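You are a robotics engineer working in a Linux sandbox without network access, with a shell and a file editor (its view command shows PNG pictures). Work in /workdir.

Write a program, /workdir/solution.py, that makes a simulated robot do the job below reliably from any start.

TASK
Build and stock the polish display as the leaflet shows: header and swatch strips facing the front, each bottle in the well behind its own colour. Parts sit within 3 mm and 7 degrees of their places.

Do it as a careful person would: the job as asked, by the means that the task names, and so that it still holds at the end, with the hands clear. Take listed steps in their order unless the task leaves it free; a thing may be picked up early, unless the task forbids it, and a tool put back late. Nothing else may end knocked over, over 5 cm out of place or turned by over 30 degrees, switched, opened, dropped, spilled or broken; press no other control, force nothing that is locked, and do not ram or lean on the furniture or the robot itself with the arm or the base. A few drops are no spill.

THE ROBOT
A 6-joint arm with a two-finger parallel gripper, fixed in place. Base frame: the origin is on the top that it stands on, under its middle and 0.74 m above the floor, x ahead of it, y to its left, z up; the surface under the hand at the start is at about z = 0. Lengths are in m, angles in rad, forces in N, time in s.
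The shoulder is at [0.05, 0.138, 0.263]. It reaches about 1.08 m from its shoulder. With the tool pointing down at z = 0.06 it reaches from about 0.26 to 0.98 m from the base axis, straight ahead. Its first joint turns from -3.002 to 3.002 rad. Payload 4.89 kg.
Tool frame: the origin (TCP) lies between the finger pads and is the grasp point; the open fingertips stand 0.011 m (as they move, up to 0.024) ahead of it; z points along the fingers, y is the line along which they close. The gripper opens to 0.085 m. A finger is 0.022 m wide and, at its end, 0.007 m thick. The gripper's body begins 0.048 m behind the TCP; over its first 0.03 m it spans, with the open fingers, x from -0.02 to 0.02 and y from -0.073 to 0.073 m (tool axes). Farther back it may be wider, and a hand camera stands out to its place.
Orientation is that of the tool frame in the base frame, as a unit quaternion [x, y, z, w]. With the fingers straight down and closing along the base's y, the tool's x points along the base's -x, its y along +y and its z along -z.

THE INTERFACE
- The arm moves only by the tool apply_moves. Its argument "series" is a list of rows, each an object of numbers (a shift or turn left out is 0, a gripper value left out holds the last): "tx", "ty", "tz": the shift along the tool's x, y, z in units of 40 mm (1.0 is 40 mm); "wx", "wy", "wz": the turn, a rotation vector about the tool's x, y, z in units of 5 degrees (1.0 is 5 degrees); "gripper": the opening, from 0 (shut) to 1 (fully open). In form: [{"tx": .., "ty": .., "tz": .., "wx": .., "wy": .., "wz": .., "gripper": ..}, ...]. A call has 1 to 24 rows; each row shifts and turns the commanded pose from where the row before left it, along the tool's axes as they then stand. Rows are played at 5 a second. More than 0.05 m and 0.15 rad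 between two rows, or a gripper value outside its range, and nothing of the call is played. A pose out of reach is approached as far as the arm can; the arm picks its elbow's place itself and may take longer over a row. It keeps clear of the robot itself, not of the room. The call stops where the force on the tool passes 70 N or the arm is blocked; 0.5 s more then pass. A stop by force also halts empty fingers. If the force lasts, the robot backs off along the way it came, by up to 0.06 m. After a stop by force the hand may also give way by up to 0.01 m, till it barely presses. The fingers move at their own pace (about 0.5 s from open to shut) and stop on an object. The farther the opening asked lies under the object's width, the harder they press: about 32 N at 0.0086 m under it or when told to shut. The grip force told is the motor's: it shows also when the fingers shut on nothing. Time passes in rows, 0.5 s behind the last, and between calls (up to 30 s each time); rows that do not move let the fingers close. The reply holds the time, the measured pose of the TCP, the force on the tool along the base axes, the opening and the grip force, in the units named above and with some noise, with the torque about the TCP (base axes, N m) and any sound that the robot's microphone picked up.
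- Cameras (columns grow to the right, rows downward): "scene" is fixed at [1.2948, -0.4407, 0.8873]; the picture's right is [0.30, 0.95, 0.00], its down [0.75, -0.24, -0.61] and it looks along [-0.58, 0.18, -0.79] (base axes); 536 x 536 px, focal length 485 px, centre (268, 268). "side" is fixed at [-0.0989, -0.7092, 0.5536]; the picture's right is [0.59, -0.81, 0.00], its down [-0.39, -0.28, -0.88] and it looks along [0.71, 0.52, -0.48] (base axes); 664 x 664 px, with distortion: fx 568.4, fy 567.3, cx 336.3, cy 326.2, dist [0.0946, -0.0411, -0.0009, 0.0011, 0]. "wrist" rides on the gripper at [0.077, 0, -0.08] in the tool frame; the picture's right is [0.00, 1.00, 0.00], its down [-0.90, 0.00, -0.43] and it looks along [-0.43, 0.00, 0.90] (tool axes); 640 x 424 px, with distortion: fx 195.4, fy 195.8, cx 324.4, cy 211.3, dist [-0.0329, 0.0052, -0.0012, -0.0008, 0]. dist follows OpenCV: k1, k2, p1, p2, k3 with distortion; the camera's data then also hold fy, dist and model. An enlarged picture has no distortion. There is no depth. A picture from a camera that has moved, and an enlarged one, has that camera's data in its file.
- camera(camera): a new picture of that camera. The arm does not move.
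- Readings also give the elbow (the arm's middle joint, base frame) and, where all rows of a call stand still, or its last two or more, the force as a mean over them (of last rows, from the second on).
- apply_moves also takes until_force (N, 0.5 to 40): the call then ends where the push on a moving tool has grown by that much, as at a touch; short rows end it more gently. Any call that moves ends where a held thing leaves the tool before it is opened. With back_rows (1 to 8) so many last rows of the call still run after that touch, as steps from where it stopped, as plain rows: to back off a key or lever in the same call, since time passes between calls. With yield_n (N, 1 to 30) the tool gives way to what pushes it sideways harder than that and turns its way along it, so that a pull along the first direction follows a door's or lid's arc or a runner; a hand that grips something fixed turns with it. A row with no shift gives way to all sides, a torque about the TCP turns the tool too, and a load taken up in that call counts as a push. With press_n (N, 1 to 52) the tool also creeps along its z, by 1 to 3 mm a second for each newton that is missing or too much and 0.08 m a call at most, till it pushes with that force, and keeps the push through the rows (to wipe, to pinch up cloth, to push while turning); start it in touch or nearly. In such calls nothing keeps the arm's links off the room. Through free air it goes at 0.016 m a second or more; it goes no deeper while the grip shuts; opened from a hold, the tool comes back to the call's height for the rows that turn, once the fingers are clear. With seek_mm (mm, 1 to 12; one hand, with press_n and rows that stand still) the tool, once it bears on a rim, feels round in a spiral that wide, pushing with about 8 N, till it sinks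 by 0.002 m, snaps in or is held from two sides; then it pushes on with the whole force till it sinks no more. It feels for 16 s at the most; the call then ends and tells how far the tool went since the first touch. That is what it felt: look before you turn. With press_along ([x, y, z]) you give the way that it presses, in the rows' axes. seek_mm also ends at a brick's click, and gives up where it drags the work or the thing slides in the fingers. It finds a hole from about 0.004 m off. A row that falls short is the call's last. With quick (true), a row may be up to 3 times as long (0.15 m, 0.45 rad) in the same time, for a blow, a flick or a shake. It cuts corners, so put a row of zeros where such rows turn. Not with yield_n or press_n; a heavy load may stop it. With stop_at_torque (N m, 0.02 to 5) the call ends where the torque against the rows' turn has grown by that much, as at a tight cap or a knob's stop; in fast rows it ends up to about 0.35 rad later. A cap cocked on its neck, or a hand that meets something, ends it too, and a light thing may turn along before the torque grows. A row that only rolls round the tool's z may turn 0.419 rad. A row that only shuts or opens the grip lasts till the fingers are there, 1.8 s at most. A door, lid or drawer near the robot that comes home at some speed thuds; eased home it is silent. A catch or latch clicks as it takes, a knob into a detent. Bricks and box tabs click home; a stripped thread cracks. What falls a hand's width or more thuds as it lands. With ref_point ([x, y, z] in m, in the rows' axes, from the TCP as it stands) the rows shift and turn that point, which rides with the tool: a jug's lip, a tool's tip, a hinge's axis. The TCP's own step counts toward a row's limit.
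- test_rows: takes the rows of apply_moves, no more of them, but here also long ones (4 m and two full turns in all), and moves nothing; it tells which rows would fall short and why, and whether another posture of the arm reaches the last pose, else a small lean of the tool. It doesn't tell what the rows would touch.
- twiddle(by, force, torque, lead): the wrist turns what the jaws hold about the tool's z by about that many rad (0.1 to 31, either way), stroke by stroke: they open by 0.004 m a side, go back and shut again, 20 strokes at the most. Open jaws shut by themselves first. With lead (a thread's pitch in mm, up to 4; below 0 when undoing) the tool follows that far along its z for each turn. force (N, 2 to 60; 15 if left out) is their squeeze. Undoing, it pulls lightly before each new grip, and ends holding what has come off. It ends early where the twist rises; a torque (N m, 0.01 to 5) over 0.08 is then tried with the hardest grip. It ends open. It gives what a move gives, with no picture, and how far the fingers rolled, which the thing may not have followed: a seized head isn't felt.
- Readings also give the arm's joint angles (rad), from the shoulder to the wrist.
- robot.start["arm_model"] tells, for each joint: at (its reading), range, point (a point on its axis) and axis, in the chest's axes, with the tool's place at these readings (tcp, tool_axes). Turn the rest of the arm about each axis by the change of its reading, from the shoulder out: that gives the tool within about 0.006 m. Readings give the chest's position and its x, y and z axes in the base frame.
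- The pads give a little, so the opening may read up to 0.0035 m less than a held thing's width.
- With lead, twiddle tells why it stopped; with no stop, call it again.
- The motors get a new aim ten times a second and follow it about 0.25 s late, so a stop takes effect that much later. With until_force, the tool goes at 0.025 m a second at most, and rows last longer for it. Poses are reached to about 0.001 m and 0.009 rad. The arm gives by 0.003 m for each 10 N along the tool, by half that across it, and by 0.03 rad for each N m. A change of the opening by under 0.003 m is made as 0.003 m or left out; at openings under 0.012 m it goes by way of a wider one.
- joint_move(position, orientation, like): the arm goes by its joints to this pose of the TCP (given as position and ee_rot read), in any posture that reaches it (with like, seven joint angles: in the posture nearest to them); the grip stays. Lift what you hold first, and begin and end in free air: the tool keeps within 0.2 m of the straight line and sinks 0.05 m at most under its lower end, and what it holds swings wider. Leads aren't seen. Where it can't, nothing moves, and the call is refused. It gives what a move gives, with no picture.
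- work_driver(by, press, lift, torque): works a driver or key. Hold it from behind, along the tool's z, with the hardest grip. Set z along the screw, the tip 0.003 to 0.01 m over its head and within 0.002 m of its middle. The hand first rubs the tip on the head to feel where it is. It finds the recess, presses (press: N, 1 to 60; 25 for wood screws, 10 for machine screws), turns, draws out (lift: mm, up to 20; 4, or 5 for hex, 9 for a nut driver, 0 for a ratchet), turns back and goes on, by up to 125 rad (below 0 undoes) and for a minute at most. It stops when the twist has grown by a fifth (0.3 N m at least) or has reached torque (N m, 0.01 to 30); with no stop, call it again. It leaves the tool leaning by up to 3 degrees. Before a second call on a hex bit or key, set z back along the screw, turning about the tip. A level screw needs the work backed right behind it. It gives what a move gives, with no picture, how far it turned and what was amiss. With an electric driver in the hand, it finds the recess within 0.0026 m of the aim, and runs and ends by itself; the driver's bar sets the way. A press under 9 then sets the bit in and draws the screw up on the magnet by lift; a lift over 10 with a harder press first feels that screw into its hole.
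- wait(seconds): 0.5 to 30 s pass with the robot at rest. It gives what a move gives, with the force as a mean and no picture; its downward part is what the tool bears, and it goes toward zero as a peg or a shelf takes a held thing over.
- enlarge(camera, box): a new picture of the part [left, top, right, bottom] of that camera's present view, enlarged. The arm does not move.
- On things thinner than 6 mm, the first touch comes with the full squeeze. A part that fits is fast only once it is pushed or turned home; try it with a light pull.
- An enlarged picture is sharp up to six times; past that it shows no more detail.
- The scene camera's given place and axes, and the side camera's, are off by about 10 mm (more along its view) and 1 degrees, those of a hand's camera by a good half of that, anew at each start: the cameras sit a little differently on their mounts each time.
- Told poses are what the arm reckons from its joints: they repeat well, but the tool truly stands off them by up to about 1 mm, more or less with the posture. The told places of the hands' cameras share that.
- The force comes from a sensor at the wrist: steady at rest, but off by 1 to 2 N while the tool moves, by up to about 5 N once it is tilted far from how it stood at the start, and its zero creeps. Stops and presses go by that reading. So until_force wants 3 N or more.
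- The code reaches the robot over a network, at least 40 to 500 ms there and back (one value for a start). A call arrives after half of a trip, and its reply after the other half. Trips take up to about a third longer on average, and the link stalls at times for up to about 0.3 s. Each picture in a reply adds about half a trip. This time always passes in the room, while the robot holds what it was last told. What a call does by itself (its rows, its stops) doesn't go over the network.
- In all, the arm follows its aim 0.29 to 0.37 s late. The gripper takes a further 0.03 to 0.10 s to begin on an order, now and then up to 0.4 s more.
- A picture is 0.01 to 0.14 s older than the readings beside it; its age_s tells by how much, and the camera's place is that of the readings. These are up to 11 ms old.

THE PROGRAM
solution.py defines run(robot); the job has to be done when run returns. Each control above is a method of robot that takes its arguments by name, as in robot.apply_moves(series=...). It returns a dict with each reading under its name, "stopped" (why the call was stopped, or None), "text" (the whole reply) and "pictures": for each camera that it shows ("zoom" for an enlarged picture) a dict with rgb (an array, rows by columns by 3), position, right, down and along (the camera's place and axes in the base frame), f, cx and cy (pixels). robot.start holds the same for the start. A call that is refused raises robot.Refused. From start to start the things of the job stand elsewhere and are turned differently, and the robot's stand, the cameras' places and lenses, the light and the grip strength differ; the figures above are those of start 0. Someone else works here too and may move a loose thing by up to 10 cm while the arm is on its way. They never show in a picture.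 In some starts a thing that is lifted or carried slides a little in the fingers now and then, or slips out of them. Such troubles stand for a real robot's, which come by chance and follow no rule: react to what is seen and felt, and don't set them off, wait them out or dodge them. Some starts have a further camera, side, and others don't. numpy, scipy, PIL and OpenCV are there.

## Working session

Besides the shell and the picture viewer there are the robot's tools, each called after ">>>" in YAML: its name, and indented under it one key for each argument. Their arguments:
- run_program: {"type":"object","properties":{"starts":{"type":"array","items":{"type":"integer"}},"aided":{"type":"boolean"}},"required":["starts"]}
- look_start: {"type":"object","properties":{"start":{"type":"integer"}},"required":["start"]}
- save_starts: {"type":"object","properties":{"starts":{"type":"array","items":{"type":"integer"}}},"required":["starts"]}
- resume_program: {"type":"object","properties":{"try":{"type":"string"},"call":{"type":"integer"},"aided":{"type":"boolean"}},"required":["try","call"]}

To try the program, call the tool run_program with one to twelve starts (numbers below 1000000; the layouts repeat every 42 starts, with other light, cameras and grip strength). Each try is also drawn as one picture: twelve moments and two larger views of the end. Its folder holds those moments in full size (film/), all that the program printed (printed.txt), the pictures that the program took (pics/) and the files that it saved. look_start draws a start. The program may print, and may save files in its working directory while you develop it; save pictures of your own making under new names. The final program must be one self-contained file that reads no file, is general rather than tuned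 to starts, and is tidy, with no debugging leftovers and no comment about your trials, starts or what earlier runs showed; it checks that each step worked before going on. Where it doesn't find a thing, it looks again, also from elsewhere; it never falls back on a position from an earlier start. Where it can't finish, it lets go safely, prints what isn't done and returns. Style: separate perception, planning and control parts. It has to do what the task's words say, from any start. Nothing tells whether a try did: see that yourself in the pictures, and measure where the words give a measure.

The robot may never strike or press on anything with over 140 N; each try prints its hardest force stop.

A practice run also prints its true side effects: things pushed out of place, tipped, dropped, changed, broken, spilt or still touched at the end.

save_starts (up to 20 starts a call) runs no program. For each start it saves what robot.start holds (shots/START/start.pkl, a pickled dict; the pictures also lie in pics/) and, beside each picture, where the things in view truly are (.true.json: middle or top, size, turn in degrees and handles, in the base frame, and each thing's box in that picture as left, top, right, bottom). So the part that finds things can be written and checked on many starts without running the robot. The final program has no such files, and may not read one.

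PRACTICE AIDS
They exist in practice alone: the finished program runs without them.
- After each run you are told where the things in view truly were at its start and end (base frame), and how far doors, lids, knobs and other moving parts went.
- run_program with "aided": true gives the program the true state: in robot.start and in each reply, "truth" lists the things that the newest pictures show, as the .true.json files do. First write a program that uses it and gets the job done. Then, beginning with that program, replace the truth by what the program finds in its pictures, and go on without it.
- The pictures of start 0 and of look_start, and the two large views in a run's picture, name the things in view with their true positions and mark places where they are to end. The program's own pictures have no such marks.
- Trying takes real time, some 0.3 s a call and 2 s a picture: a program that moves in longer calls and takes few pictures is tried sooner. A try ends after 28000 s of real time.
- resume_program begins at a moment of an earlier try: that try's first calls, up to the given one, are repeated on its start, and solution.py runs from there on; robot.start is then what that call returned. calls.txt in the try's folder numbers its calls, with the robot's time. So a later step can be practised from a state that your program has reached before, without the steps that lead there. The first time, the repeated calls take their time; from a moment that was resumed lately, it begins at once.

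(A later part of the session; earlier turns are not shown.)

>>> run_program:
  starts: [40,41,4206,4215,4219,4223,4227,4234]

```text
start 40: the program ran to its end; ended at 958 s after 728 calls; force stops 0; side effects: none; picture: runs/033_start40/film.png
truly, at the start (base frame, m): display base middle [0.608, -0.186, 0.01], turned -1.0 degrees; stepped side middle [0.845, -0.215, 0.061], turned 8.0 degrees; display tier middle [0.922, -0.409, 0.023], turned 8.0 degrees; stepped side middle [0.951, -0.253, 0.061], turned 8.0 degrees; display tier middle [0.911, -0.327, 0.023], turned 8.0 degrees; header panel middle [0.887, -0.155, 0.065], turned 8.0 degrees; red lacquer bottle middle [0.219, -0.184, 0.042], turned 3.0 degrees; pink lacquer bottle middle [0.374, -0.176, 0.042], turned 3.0 degrees; orange lacquer bottle middle [0.307, -0.396, 0.042], turned 3.0 degrees; yellow lacquer bottle middle [0.226, -0.328, 0.042], turned 3.0 degrees; cream swatch strip middle [0.593, -0.352, 0.017], turned 3.0 degrees; purple lacquer bottle middle [0.385, -0.392, 0.042], turned 3.0 degrees; blue lacquer bottle middle [0.303, -0.324, 0.042], turned 3.0 degrees; teal lacquer bottle middle [0.222, -0.256, 0.042], turned 3.0 degrees; green lacquer bottle middle [0.3, -0.252, 0.042], turned 3.0 degrees; silver swatch strip middle [0.597, -0.42, 0.017], turned 3.0 degrees
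truly, at the end (base frame, m): display base middle [0.608, -0.186, 0.01], turned -1.0 degrees; stepped side middle [0.497, -0.156, 0.063], turned 89.0 degrees; display tier middle [0.609, -0.14, 0.097], turned -1.0 degrees; stepped side middle [0.721, -0.16, 0.063], turned 89.0 degrees; display tier middle [0.609, -0.196, 0.062], turned -1.0 degrees; header panel middle [0.611, -0.104, 0.149], turned -1.0 degrees; red lacquer bottle middle [0.535, -0.244, 0.048], turned -28.0 degrees; pink lacquer bottle middle [0.583, -0.245, 0.048], turned -43.0 degrees; orange lacquer bottle middle [0.632, -0.245, 0.048], turned -12.0 degrees; yellow lacquer bottle middle [0.68, -0.245, 0.048], turned -12.0 degrees; cream swatch strip middle [0.607, -0.271, 0.025], turned -1.0 degrees; purple lacquer bottle middle [0.538, -0.188, 0.097], turned -28.0 degrees; blue lacquer bottle middle [0.585, -0.188, 0.097], turned 167.0 degrees; teal lacquer bottle middle [0.633, -0.189, 0.097], turned 166.0 degrees; green lacquer bottle middle [0.681, -0.19, 0.097], turned 151.0 degrees; silver swatch strip middle [0.609, -0.214, 0.074], turned -1.0 degrees
header: it was moved
The display is built and stocked.

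start 41: the program ran to its end; ended at 1007 s after 713 calls; force stops 0; side effects: none; picture: runs/033_start41/film.png
truly, at the start (base frame, m): display base middle [0.56, -0.248, 0.01], turned -8.0 degrees; stepped side middle [0.87, -0.255, 0.061], turned -8.0 degrees; display tier middle [0.892, -0.463, 0.023], turned -8.0 degrees; stepped side middle [0.961, -0.321, 0.061], turned -8.0 degrees; display tier middle [0.877, -0.377, 0.023], turned 179.0 degrees; header panel middle [0.926, -0.209, 0.065], turned -8.0 degrees; red lacquer bottle middle [0.193, -0.219, 0.042], turned 0.0 degrees; pink lacquer bottle middle [0.349, -0.219, 0.042], turned 0.0 degrees; orange lacquer bottle middle [0.27, -0.435, 0.042], turned 0.0 degrees; yellow lacquer bottle middle [0.193, -0.363, 0.042], turned 0.0 degrees; cream swatch strip middle [0.559, -0.411, 0.017], turned -8.0 degrees; purple lacquer bottle middle [0.348, -0.435, 0.042], turned 0.0 degrees; blue lacquer bottle middle [0.271, -0.363, 0.042], turned 0.0 degrees; teal lacquer bottle middle [0.193, -0.291, 0.042], turned 0.0 degrees; green lacquer bottle middle [0.271, -0.291, 0.042], turned 0.0 degrees; silver swatch strip middle [0.55, -0.479, 0.017], turned -8.0 degrees
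truly, at the end (base frame, m): display base middle [0.56, -0.248, 0.01], turned -8.0 degrees; stepped side middle [0.453, -0.205, 0.063], turned 82.0 degrees; display tier middle [0.567, -0.203, 0.097], turned -7.0 degrees; stepped side middle [0.675, -0.235, 0.063], turned 82.0 degrees; display tier middle [0.559, -0.258, 0.062], turned -8.0 degrees; header panel middle [0.572, -0.165, 0.149], turned -8.0 degrees; red lacquer bottle middle [0.481, -0.297, 0.048], turned -23.0 degrees; pink lacquer bottle middle [0.529, -0.303, 0.048], turned -38.0 degrees; orange lacquer bottle middle [0.577, -0.309, 0.048], turned -22.0 degrees; yellow lacquer bottle middle [0.625, -0.315, 0.048], turned -8.0 degrees; cream swatch strip middle [0.549, -0.332, 0.025], turned -8.0 degrees; purple lacquer bottle middle [0.49, -0.241, 0.097], turned -26.0 degrees; blue lacquer bottle middle [0.537, -0.247, 0.097], turned -22.0 degrees; teal lacquer bottle middle [0.585, -0.254, 0.097], turned -7.0 degrees; green lacquer bottle middle [0.632, -0.26, 0.097], turned -24.0 degrees; silver swatch strip middle [0.557, -0.277, 0.074], turned -8.0 degrees
The display is built and stocked.

start 4206: the program ran to its end; ended at 1109 s after 709 calls; force stops 0; side effects: none; picture: runs/033_start4206/film.png
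truly, at the start (base frame, m): display base middle [0.65, -0.201, 0.01], turned -4.0 degrees; stepped side middle [0.898, -0.213, 0.061], turned 6.0 degrees; display tier middle [0.969, -0.409, 0.023], turned 6.0 degrees; stepped side middle [1.003, -0.255, 0.061], turned 6.0 degrees; display tier middle [0.96, -0.327, 0.023], turned 6.0 degrees; header panel middle [0.942, -0.155, 0.065], turned 6.0 degrees; red lacquer bottle middle [0.211, -0.178, 0.042], turned 3.0 degrees; pink lacquer bottle middle [0.366, -0.169, 0.042], turned 3.0 degrees; orange lacquer bottle middle [0.301, -0.389, 0.042], turned 3.0 degrees; yellow lacquer bottle middle [0.219, -0.322, 0.042], turned 3.0 degrees; cream swatch strip middle [0.588, -0.359, 0.017], turned 1.0 degrees; purple lacquer bottle middle [0.378, -0.385, 0.042], turned 3.0 degrees; blue lacquer bottle middle [0.297, -0.317, 0.042], turned 3.0 degrees; teal lacquer bottle middle [0.215, -0.25, 0.042], turned 3.0 degrees; green lacquer bottle middle [0.293, -0.246, 0.042], turned 3.0 degrees; silver swatch strip middle [0.59, -0.427, 0.017], turned 1.0 degrees
truly, at the end (base frame, m): display base middle [0.65, -0.201, 0.01], turned -5.0 degrees; stepped side middle [0.541, -0.164, 0.063], turned 85.0 degrees; display tier middle [0.655, -0.155, 0.097], turned -5.0 degrees; stepped side middle [0.765, -0.182, 0.063], turned 85.0 degrees; display tier middle [0.651, -0.211, 0.062], turned -5.0 degrees; header panel middle [0.658, -0.119, 0.149], turned -5.0 degrees; red lacquer bottle middle [0.575, -0.254, 0.048], turned -13.0 degrees; pink lacquer bottle middle [0.623, -0.258, 0.048], turned -46.0 degrees; orange lacquer bottle middle [0.67, -0.262, 0.048], turned -18.0 degrees; yellow lacquer bottle middle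 [0.718, -0.266, 0.048], turned -16.0 degrees; cream swatch strip middle [0.644, -0.285, 0.025], turned -5.0 degrees; purple lacquer bottle middle [0.58, -0.198, 0.097], turned -32.0 degrees; blue lacquer bottle middle [0.627, -0.201, 0.097], turned 163.0 degrees; teal lacquer bottle middle [0.676, -0.207, 0.097], turned -17.0 degrees; green lacquer bottle middle [0.722, -0.21, 0.097], turned 149.0 degrees; silver swatch strip middle [0.65, -0.231, 0.074], turned -5.0 degrees
The display is built and stocked.

start 4215: the program ran to its end; ended at 899 s after 746 calls; force stops 0; side effects: none; picture: runs/033_start4215/film.png
truly, at the start (base frame, m): display base middle [0.493, -0.249, 0.01], turned -4.0 degrees; stepped side middle [0.735, -0.263, 0.061], turned 7.0 degrees; display tier middle [0.81, -0.458, 0.023], turned 7.0 degrees; stepped side middle [0.841, -0.303, 0.061], turned 7.0 degrees; display tier middle [0.8, -0.376, 0.023], turned 7.0 degrees; header panel middle [0.778, -0.204, 0.065], turned 7.0 degrees; red lacquer bottle middle [0.106, -0.242, 0.042], turned 6.0 degrees; pink lacquer bottle middle [0.261, -0.227, 0.042], turned 6.0 degrees; orange lacquer bottle middle [0.205, -0.449, 0.042], turned 6.0 degrees; yellow lacquer bottle middle [0.12, -0.385, 0.042], turned 6.0 degrees; cream swatch strip middle [0.495, -0.404, 0.017], turned -1.0 degrees; purple lacquer bottle middle [0.283, -0.442, 0.042], turned 6.0 degrees; blue lacquer bottle middle [0.198, -0.378, 0.042], turned 6.0 degrees; teal lacquer bottle middle [0.113, -0.314, 0.042], turned 6.0 degrees; green lacquer bottle middle [0.191, -0.306, 0.042], turned 6.0 degrees; silver swatch strip middle [0.494, -0.472, 0.017], turned -1.0 degrees
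truly, at the end (base frame, m): display base middle [0.493, -0.249, 0.01], turned -4.0 degrees; stepped side middle [0.383, -0.213, 0.063], turned 86.0 degrees; display tier middle [0.497, -0.203, 0.097], turned -4.0 degrees; stepped side middle [0.607, -0.229, 0.063], turned 86.0 degrees; display tier middle [0.493, -0.259, 0.062], turned -4.0 degrees; header panel middle [0.5, -0.166, 0.149], turned -4.0 degrees; red lacquer bottle middle [0.417, -0.303, 0.048], turned 1.0 degrees; pink lacquer bottle middle [0.465, -0.306, 0.048], turned 166.0 degrees; orange lacquer bottle middle [0.512, -0.309, 0.048], turned 2.0 degrees; yellow lacquer bottle middle [0.56, -0.313, 0.048], turned 16.0 degrees; cream swatch strip middle [0.487, -0.334, 0.025], turned -4.0 degrees; purple lacquer bottle middle [0.421, -0.248, 0.097], turned -13.0 degrees; blue lacquer bottle middle [0.47, -0.251, 0.097], turned -179.0 degrees; teal lacquer bottle middle [0.518, -0.253, 0.097], turned -164.0 degrees; green lacquer bottle middle [0.565, -0.258, 0.097], turned 0.0 degrees; silver swatch strip middle [0.491, -0.278, 0.074], turned -4.0 degrees
top tier: it was moved
The display is built and stocked.

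start 4219: the program ran to its end; ended at 1013 s after 704 calls; force stops 0; side effects: none; picture: runs/033_start4219/film.png
truly, at the start (base frame, m): display base middle [0.521, 0.159, 0.01], turned 55.0 degrees; stepped side middle [0.722, 0.347, 0.061], turned 52.0 degrees; display tier middle [0.914, 0.262, 0.023], turned 52.0 degrees; stepped side middle [0.825, 0.394, 0.061], turned 52.0 degrees; display tier middle [0.848, 0.313, 0.023], turned 52.0 degrees; header panel middle [0.711, 0.419, 0.065], turned 52.0 degrees; red lacquer bottle middle [0.215, -0.126, 0.042], turned 46.0 degrees; pink lacquer bottle middle [0.318, 0.001, 0.042], turned 134.0 degrees; orange lacquer bottle middle [0.425, -0.219, 0.042], turned 46.0 degrees; yellow lacquer bottle middle [0.319, -0.226, 0.042], turned 46.0 degrees; cream swatch strip middle [0.636, 0.057, 0.017], turned 45.0 degrees; purple lacquer bottle middle [0.479, -0.163, 0.042], turned 46.0 degrees; blue lacquer bottle middle [0.373, -0.17, 0.042], turned 46.0 degrees; teal lacquer bottle middle [0.267, -0.176, 0.042], turned 46.0 degrees; green lacquer bottle middle [0.321, -0.12, 0.042], turned 46.0 degrees; silver swatch strip middle [0.684, 0.009, 0.017], turned 45.0 degrees
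truly, at the end (base frame, m): display base middle [0.521, 0.159, 0.01], turned 55.0 degrees; stepped side middle [0.434, 0.083, 0.063], turned 145.0 degrees; display tier middle [0.484, 0.186, 0.097], turned 55.0 degrees; stepped side middle [0.563, 0.267, 0.063], turned 145.0 degrees; display tier middle [0.53, 0.153, 0.062], turned 55.0 degrees; header panel middle [0.452, 0.209, 0.149], turned 55.0 degrees; red lacquer bottle middle [0.529, 0.067, 0.048], turned 56.0 degrees; pink lacquer bottle middle [0.556, 0.106, 0.048], turned 130.0 degrees; orange lacquer bottle middle [0.584, 0.146, 0.048], turned 55.0 degrees; yellow lacquer bottle middle [0.611, 0.185, 0.048], turned 72.0 degrees; cream swatch strip middle [0.59, 0.111, 0.025], turned 55.0 degrees; purple lacquer bottle middle [0.483, 0.098, 0.097], turned 55.0 degrees; blue lacquer bottle middle [0.51, 0.138, 0.097], turned -124.0 degrees; teal lacquer bottle middle [0.539, 0.177, 0.097], turned 71.0 degrees; green lacquer bottle middle [0.566, 0.217, 0.097], turned 57.0 degrees; silver swatch strip middle [0.545, 0.142, 0.074], turned 55.0 degrees
The display is built and stocked.

start 4223: the program ran to its end; ended at 1095 s after 839 calls; force stops 0; side effects: none; picture: runs/033_start4223/film.png
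truly, at the start (base frame, m): display base middle [0.606, -0.179, 0.01], turned -1.0 degrees; stepped side middle [0.868, -0.2, 0.061], turned -2.0 degrees; display tier middle [0.911, -0.405, 0.023], turned -2.0 degrees; stepped side middle [0.966, -0.256, 0.061], turned -2.0 degrees; display tier middle [0.914, -0.322, 0.023], turned -2.0 degrees; header panel middle [0.92, -0.149, 0.065], turned -2.0 degrees; red lacquer bottle middle [0.214, -0.178, 0.042], turned 7.0 degrees; pink lacquer bottle middle [0.375, -0.143, 0.042], turned 115.0 degrees; orange lacquer bottle middle [0.316, -0.384, 0.042], turned 7.0 degrees; yellow lacquer bottle middle [0.23, -0.322, 0.042], turned 7.0 degrees; cream swatch strip middle [0.589, -0.349, 0.017], turned 5.0 degrees; purple lacquer bottle middle [0.393, -0.375, 0.042], turned 7.0 degrees; blue lacquer bottle middle [0.308, -0.313, 0.042], turned 7.0 degrees; teal lacquer bottle middle [0.222, -0.25, 0.042], turned 7.0 degrees; green lacquer bottle middle [0.299, -0.241, 0.042], turned 7.0 degrees; silver swatch strip middle [0.594, -0.417, 0.017], turned 5.0 degrees
truly, at the end (base frame, m): display base middle [0.606, -0.179, 0.01], turned -1.0 degrees; stepped side middle [0.495, -0.15, 0.063], turned 89.0 degrees; display tier middle [0.607, -0.134, 0.097], turned -1.0 degrees; stepped side middle [0.719, -0.153, 0.063], turned 89.0 degrees; display tier middle [0.607, -0.189, 0.062], turned -1.0 degrees; header panel middle [0.608, -0.095, 0.149], turned -1.0 degrees; red lacquer bottle middle [0.533, -0.237, 0.048], turned -24.0 degrees; pink lacquer bottle middle [0.581, -0.237, 0.048], turned -111.0 degrees; orange lacquer bottle middle [0.629, -0.239, 0.048], turned -9.0 degrees; yellow lacquer bottle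 middle [0.678, -0.238, 0.048], turned 171.0 degrees; cream swatch strip middle [0.605, -0.264, 0.025], turned -1.0 degrees; purple lacquer bottle middle [0.535, -0.182, 0.097], turned -24.0 degrees; blue lacquer bottle middle [0.583, -0.182, 0.097], turned -8.0 degrees; teal lacquer bottle middle [0.63, -0.183, 0.097], turned -9.0 degrees; green lacquer bottle middle [0.679, -0.183, 0.097], turned 156.0 degrees; silver swatch strip middle [0.607, -0.209, 0.074], turned -1.0 degrees
bottle 3 of the top row: it does not go in
The display is built and stocked.

start 4227: the program ran to its end; ended at 827 s after 699 calls; force stops 0; side effects: none; picture: runs/033_start4227/film.png
truly, at the start (base frame, m): display base middle [0.588, -0.237, 0.01], turned 1.0 degrees; stepped side middle [0.843, -0.267, 0.061], turned 7.0 degrees; display tier middle [0.918, -0.462, 0.023], turned 7.0 degrees; stepped side middle [0.949, -0.307, 0.061], turned 7.0 degrees; display tier middle [0.908, -0.379, 0.023], turned 7.0 degrees; header panel middle [0.885, -0.208, 0.065], turned 7.0 degrees; red lacquer bottle middle [0.17, -0.238, 0.042], turned -3.0 degrees; pink lacquer bottle middle [0.325, -0.246, 0.042], turned -3.0 degrees; orange lacquer bottle middle [0.236, -0.458, 0.042], turned -3.0 degrees; yellow lacquer bottle middle [0.162, -0.382, 0.042], turned -3.0 degrees; cream swatch strip middle [0.567, -0.395, 0.017], turned 0.0 degrees; purple lacquer bottle middle [0.314, -0.462, 0.042], turned -3.0 degrees; blue lacquer bottle middle [0.24, -0.386, 0.042], turned -3.0 degrees; teal lacquer bottle middle [0.166, -0.31, 0.042], turned -3.0 degrees; green lacquer bottle middle [0.244, -0.314, 0.042], turned -3.0 degrees; silver swatch strip middle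 [0.567, -0.463, 0.017], turned 0.0 degrees
truly, at the end (base frame, m): display base middle [0.588, -0.237, 0.01], turned 1.0 degrees; stepped side middle [0.476, -0.211, 0.063], turned 91.0 degrees; display tier middle [0.588, -0.192, 0.097], turned 1.0 degrees; stepped side middle [0.7, -0.208, 0.063], turned 91.0 degrees; display tier middle [0.589, -0.248, 0.062], turned 0.0 degrees; header panel middle [0.587, -0.155, 0.149], turned 1.0 degrees; red lacquer bottle middle [0.518, -0.297, 0.048], turned -2.0 degrees; pink lacquer bottle middle [0.565, -0.297, 0.048], turned -33.0 degrees; orange lacquer bottle middle [0.614, -0.296, 0.048], turned -2.0 degrees; yellow lacquer bottle middle [0.661, -0.295, 0.048], turned -3.0 degrees; cream swatch strip middle [0.589, -0.322, 0.025], turned 1.0 degrees; purple lacquer bottle middle [0.517, -0.241, 0.097], turned -19.0 degrees; blue lacquer bottle middle [0.566, -0.241, 0.097], turned -3.0 degrees; teal lacquer bottle middle [0.614, -0.24, 0.097], turned -2.0 degrees; green lacquer bottle middle [0.661, -0.241, 0.097], turned -18.0 degrees; silver swatch strip middle [0.59, -0.267, 0.074], turned 0.0 degrees
The display is built and stocked.

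start 4234: the program ran to its end; ended at 873 s after 725 calls; force stops 0; side effects: none; picture: runs/033_start4234/film.png
truly, at the start (base frame, m): display base middle [0.574, -0.26, 0.01], turned -1.0 degrees; stepped side middle [0.831, -0.256, 0.061], turned 11.0 degrees; display tier middle [0.92, -0.446, 0.023], turned 11.0 degrees; stepped side middle [0.94, -0.289, 0.061], turned 11.0 degrees; display tier middle [0.904, -0.364, 0.023], turned 11.0 degrees; header panel middle [0.87, -0.195, 0.065], turned 11.0 degrees; red lacquer bottle middle [0.178, -0.228, 0.042], turned -3.0 degrees; pink lacquer bottle middle [0.334, -0.237, 0.042], turned -3.0 degrees; orange lacquer bottle middle [0.244, -0.448, 0.042], turned -3.0 degrees; yellow lacquer bottle middle [0.17, -0.372, 0.042], turned -3.0 degrees; cream swatch strip middle [0.593, -0.409, 0.017], turned -4.0 degrees; purple lacquer bottle middle [0.322, -0.453, 0.042], turned -3.0 degrees; blue lacquer bottle middle [0.248, -0.376, 0.042], turned -3.0 degrees; teal lacquer bottle middle [0.174, -0.3, 0.042], turned -3.0 degrees; green lacquer bottle middle [0.252, -0.304, 0.042], turned -3.0 degrees; silver swatch strip middle [0.589, -0.477, 0.017], turned -4.0 degrees
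truly, at the end (base frame, m): display base middle [0.575, -0.26, 0.01], turned -1.0 degrees; stepped side middle [0.464, -0.229, 0.063], turned 89.0 degrees; display tier middle [0.576, -0.213, 0.097], turned -1.0 degrees; stepped side middle [0.687, -0.235, 0.063], turned 89.0 degrees; display tier middle [0.575, -0.27, 0.062], turned -1.0 degrees; header panel middle [0.577, -0.178, 0.149], turned -1.0 degrees; red lacquer bottle middle [0.501, -0.317, 0.048], turned -6.0 degrees; pink lacquer bottle middle [0.55, -0.317, 0.048], turned 145.0 degrees; orange lacquer bottle middle [0.597, -0.319, 0.048], turned -6.0 degrees; yellow lacquer bottle middle [0.645, -0.321, 0.048], turned -5.0 degrees; cream swatch strip middle [0.572, -0.345, 0.025], turned -1.0 degrees; purple lacquer bottle middle [0.503, -0.261, 0.097], turned -21.0 degrees; blue lacquer bottle middle [0.551, -0.262, 0.097], turned -20.0 degrees; teal lacquer bottle middle [0.599, -0.264, 0.097], turned 175.0 degrees; green lacquer bottle middle [0.648, -0.264, 0.097], turned 159.0 degrees; silver swatch strip middle [0.574, -0.29, 0.074], turned -1.0 degrees
The display is built and stocked.
```

```bash
cd /workdir && cmp solution.py /tmp/final_v1.py && echo same && wc solution.py && ls runs | tail -12 && cat /tmp/end.py && ls runs/033_start40
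```

```text
same
 1956 12055 97679 solution.py
029_start7
029_start9
032_start2030
032_start22
033_start40
033_start41
033_start4206
033_start4215
033_start4219
033_start4223
033_start4227
033_start4234
import sys,glob,os,cv2,numpy as np
def last(d):
    fs=sorted(glob.glob(d+'/pics/*zoom*.png'),key=lambda f:int(os.path.basename(f).split('_')[0]))
    return [cv2.imread(f) for f in fs[-int(os.environ.get('N',8)):]]
rows=[]
for d in sys.argv[1:]:
    ims=[cv2.resize(i,None,fx=230/i.shape[0],fy=230/i.shape[0],interpolation=cv2.INTER_AREA) for i in last(d)]
    r=np.hstack(ims);cv2.putText(r,d.split('_')[-1],(4,18),0,0.6,(0,0,255),2);rows.append(r)
W=max(r.shape[1] for r in rows)
cv2.imwrite('/tmp/m.png',np.vstack([np.pad(r,((0,4),(0,W-r.shape[1]),(0,0))) for r in rows]))
calls.txt
film
film.png
pics
printed.txt
solution.py
```

```bash
cd /workdir && N=4 python /tmp/end.py runs/033_start40 runs/033_start41 runs/033_start4206 runs/033_start4215 && cp /tmp/m.png /tmp/m1.png && N=4 python /tmp/end.py runs/033_start4219 runs/033_start4223 runs/033_start4227 runs/033_start4234 && cp /tmp/m.png /tmp/m2.png; for d in runs/033_*; do echo == $d; cat $d/printed.txt | tail -30; done; ls runs/033_start40/film
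```

```text
== runs/033_start40
header: it was moved
The display is built and stocked.
== runs/033_start41
The display is built and stocked.
== runs/033_start4206
The display is built and stocked.
== runs/033_start4215
top tier: it was moved
The display is built and stocked.
== runs/033_start4219
The display is built and stocked.
== runs/033_start4223
bottle 3 of the top row: it does not go in
The display is built and stocked.
== runs/033_start4227
The display is built and stocked.
== runs/033_start4234
The display is built and stocked.
00_0s.png
01_42s.png
02_72s.png
03_119s.png
04_175s.png
05_246s.png
06_307s.png
07_422s.png
08_579s.png
09_756s.png
10_840s.png
11_958s.png
```

View /tmp/m1.png

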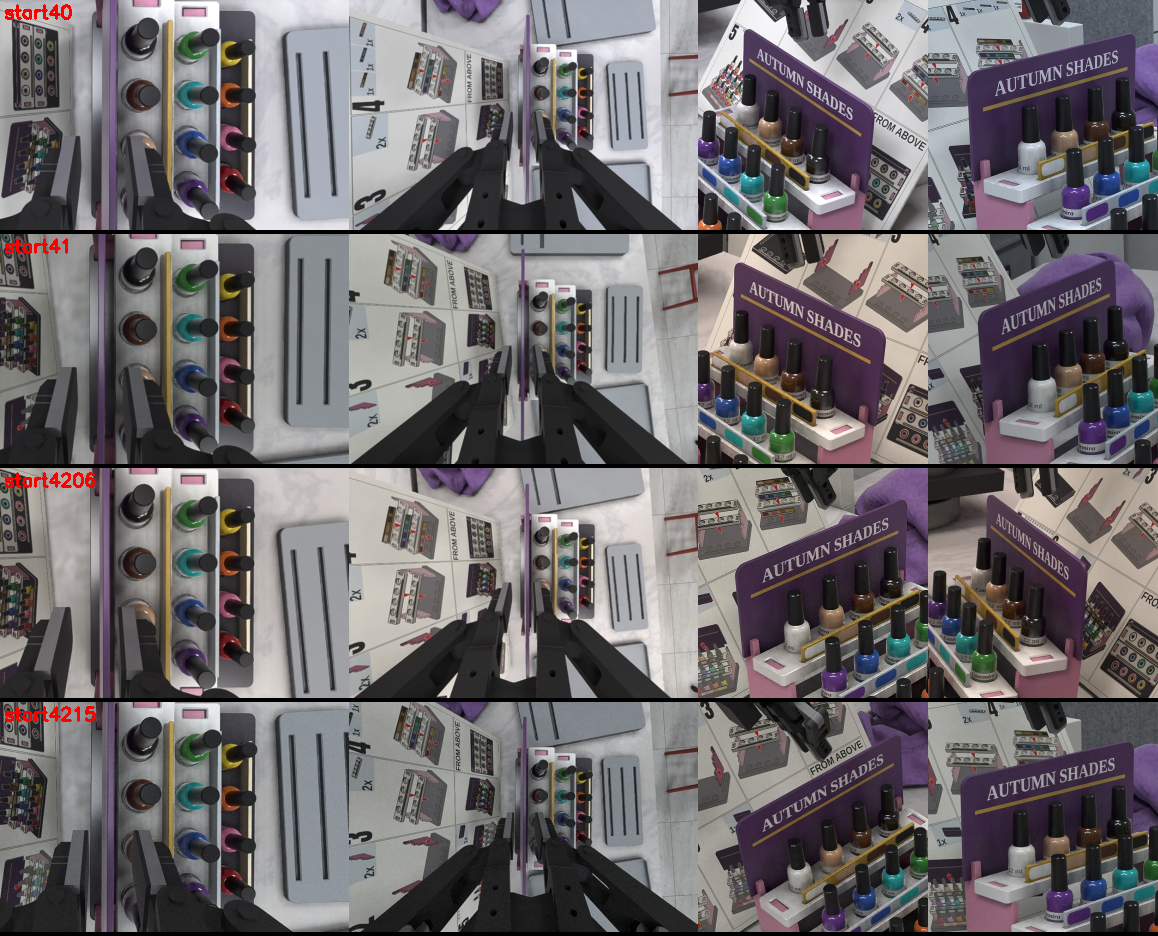

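View /tmp/m2.png

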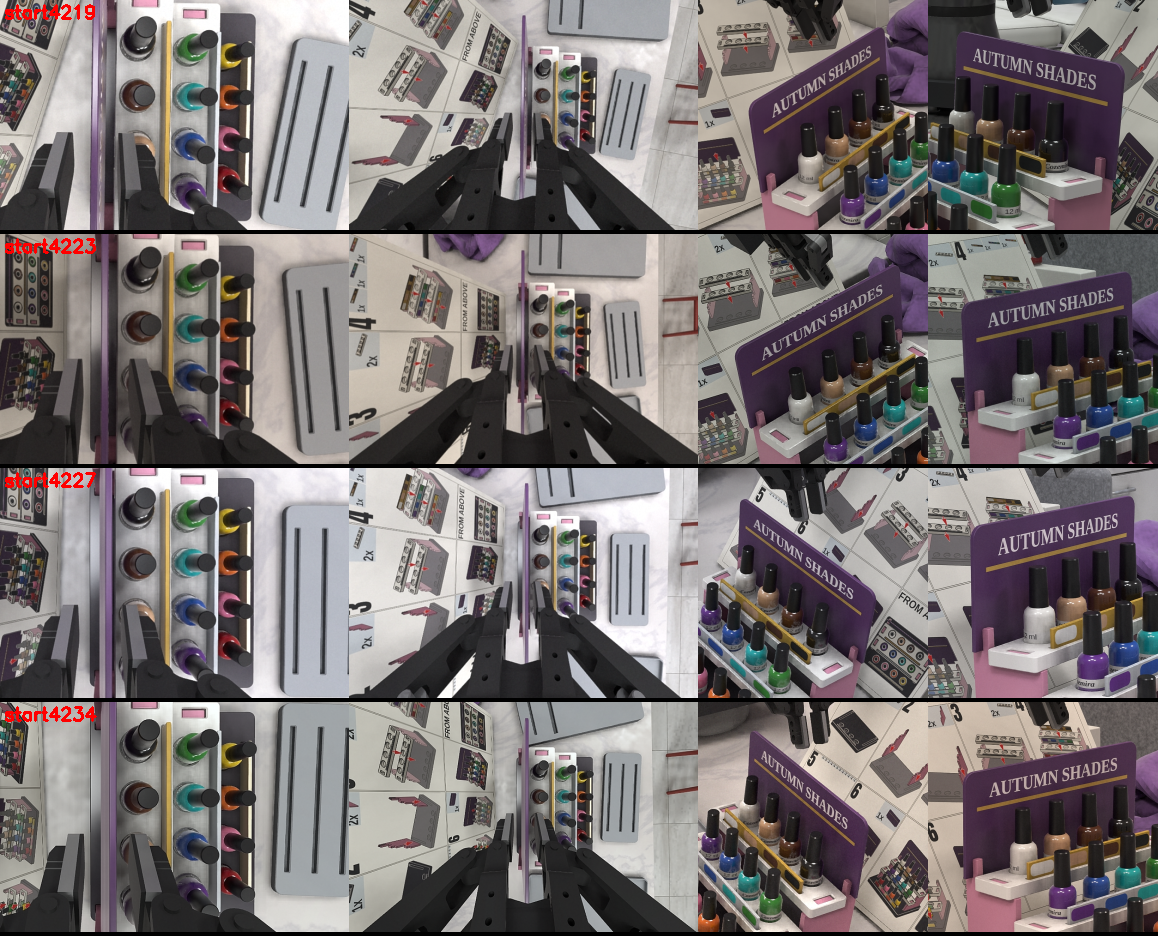

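```bash
cd /workdir && wc -l runs/033_start4223/calls.txt && head -5 runs/033_start4223/calls.txt && grep -n "until_force\|stopp" runs/033_start4223/calls.txt | tail -40 | cut -c1-220; ls runs/033_start4223/pics | tail -80 | tr '\n' ' '
```

```text
839 runs/033_start4223/calls.txt
1 1.4 s apply_moves
2 2.6 s wait
3 2.8 s enlarge
4 3.9 s test_rows
5 9.5 s apply_moves
787_zoom.json 787_zoom.png 794_zoom.json 794_zoom.png 795_zoom.json 795_zoom.png 796_zoom.json 796_zoom.png 801_zoom.json 801_zoom.png 802_zoom.json 802_zoom.png 803_zoom.json 803_zoom.png 804_zoom.json 804_zoom.png 811_zoom.json 811_zoom.png 812_zoom.json 812_zoom.png 813_zoom.json 813_zoom.png 814_zoom.json 814_zoom.png 819_zoom.json 819_zoom.png 826_zoom.json 826_zoom.png 827_zoom.json 827_zoom.png 828_zoom.json 828_zoom.png 832_zoom.json 832_zoom.png 833_zoom.json 833_zoom.png 834_zoom.json 834_zoom.png 835_zoom.json 835_zoom.png 849_zoom.json 849_zoom.png 850_zoom.json 850_zoom.png 851_zoom.json 851_zoom.png 852_zoom.json 852_zoom.png 859_zoom.json 859_zoom.png 860_zoom.json 860_zoom.png 861_zoom.json 861_zoom.png 862_zoom.json 862_zoom.png 867_zoom.json 867_zoom.png 874_zoom.json 874_zoom.png 875_zoom.json 875_zoom.png 876_zoom.json 876_zoom.png 880_zoom.json 880_zoom.png 881_zoom.json 881_zoom.png 882_zoom.json 882_zoom.png 883_zoom.json 883_zoom.png 891_zoom.json 891_zoom.png 892_zoom.json 892_zoom.png 893_zoom.json 893_zoom.png 894_zoom.json 894_zoom.png 
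```

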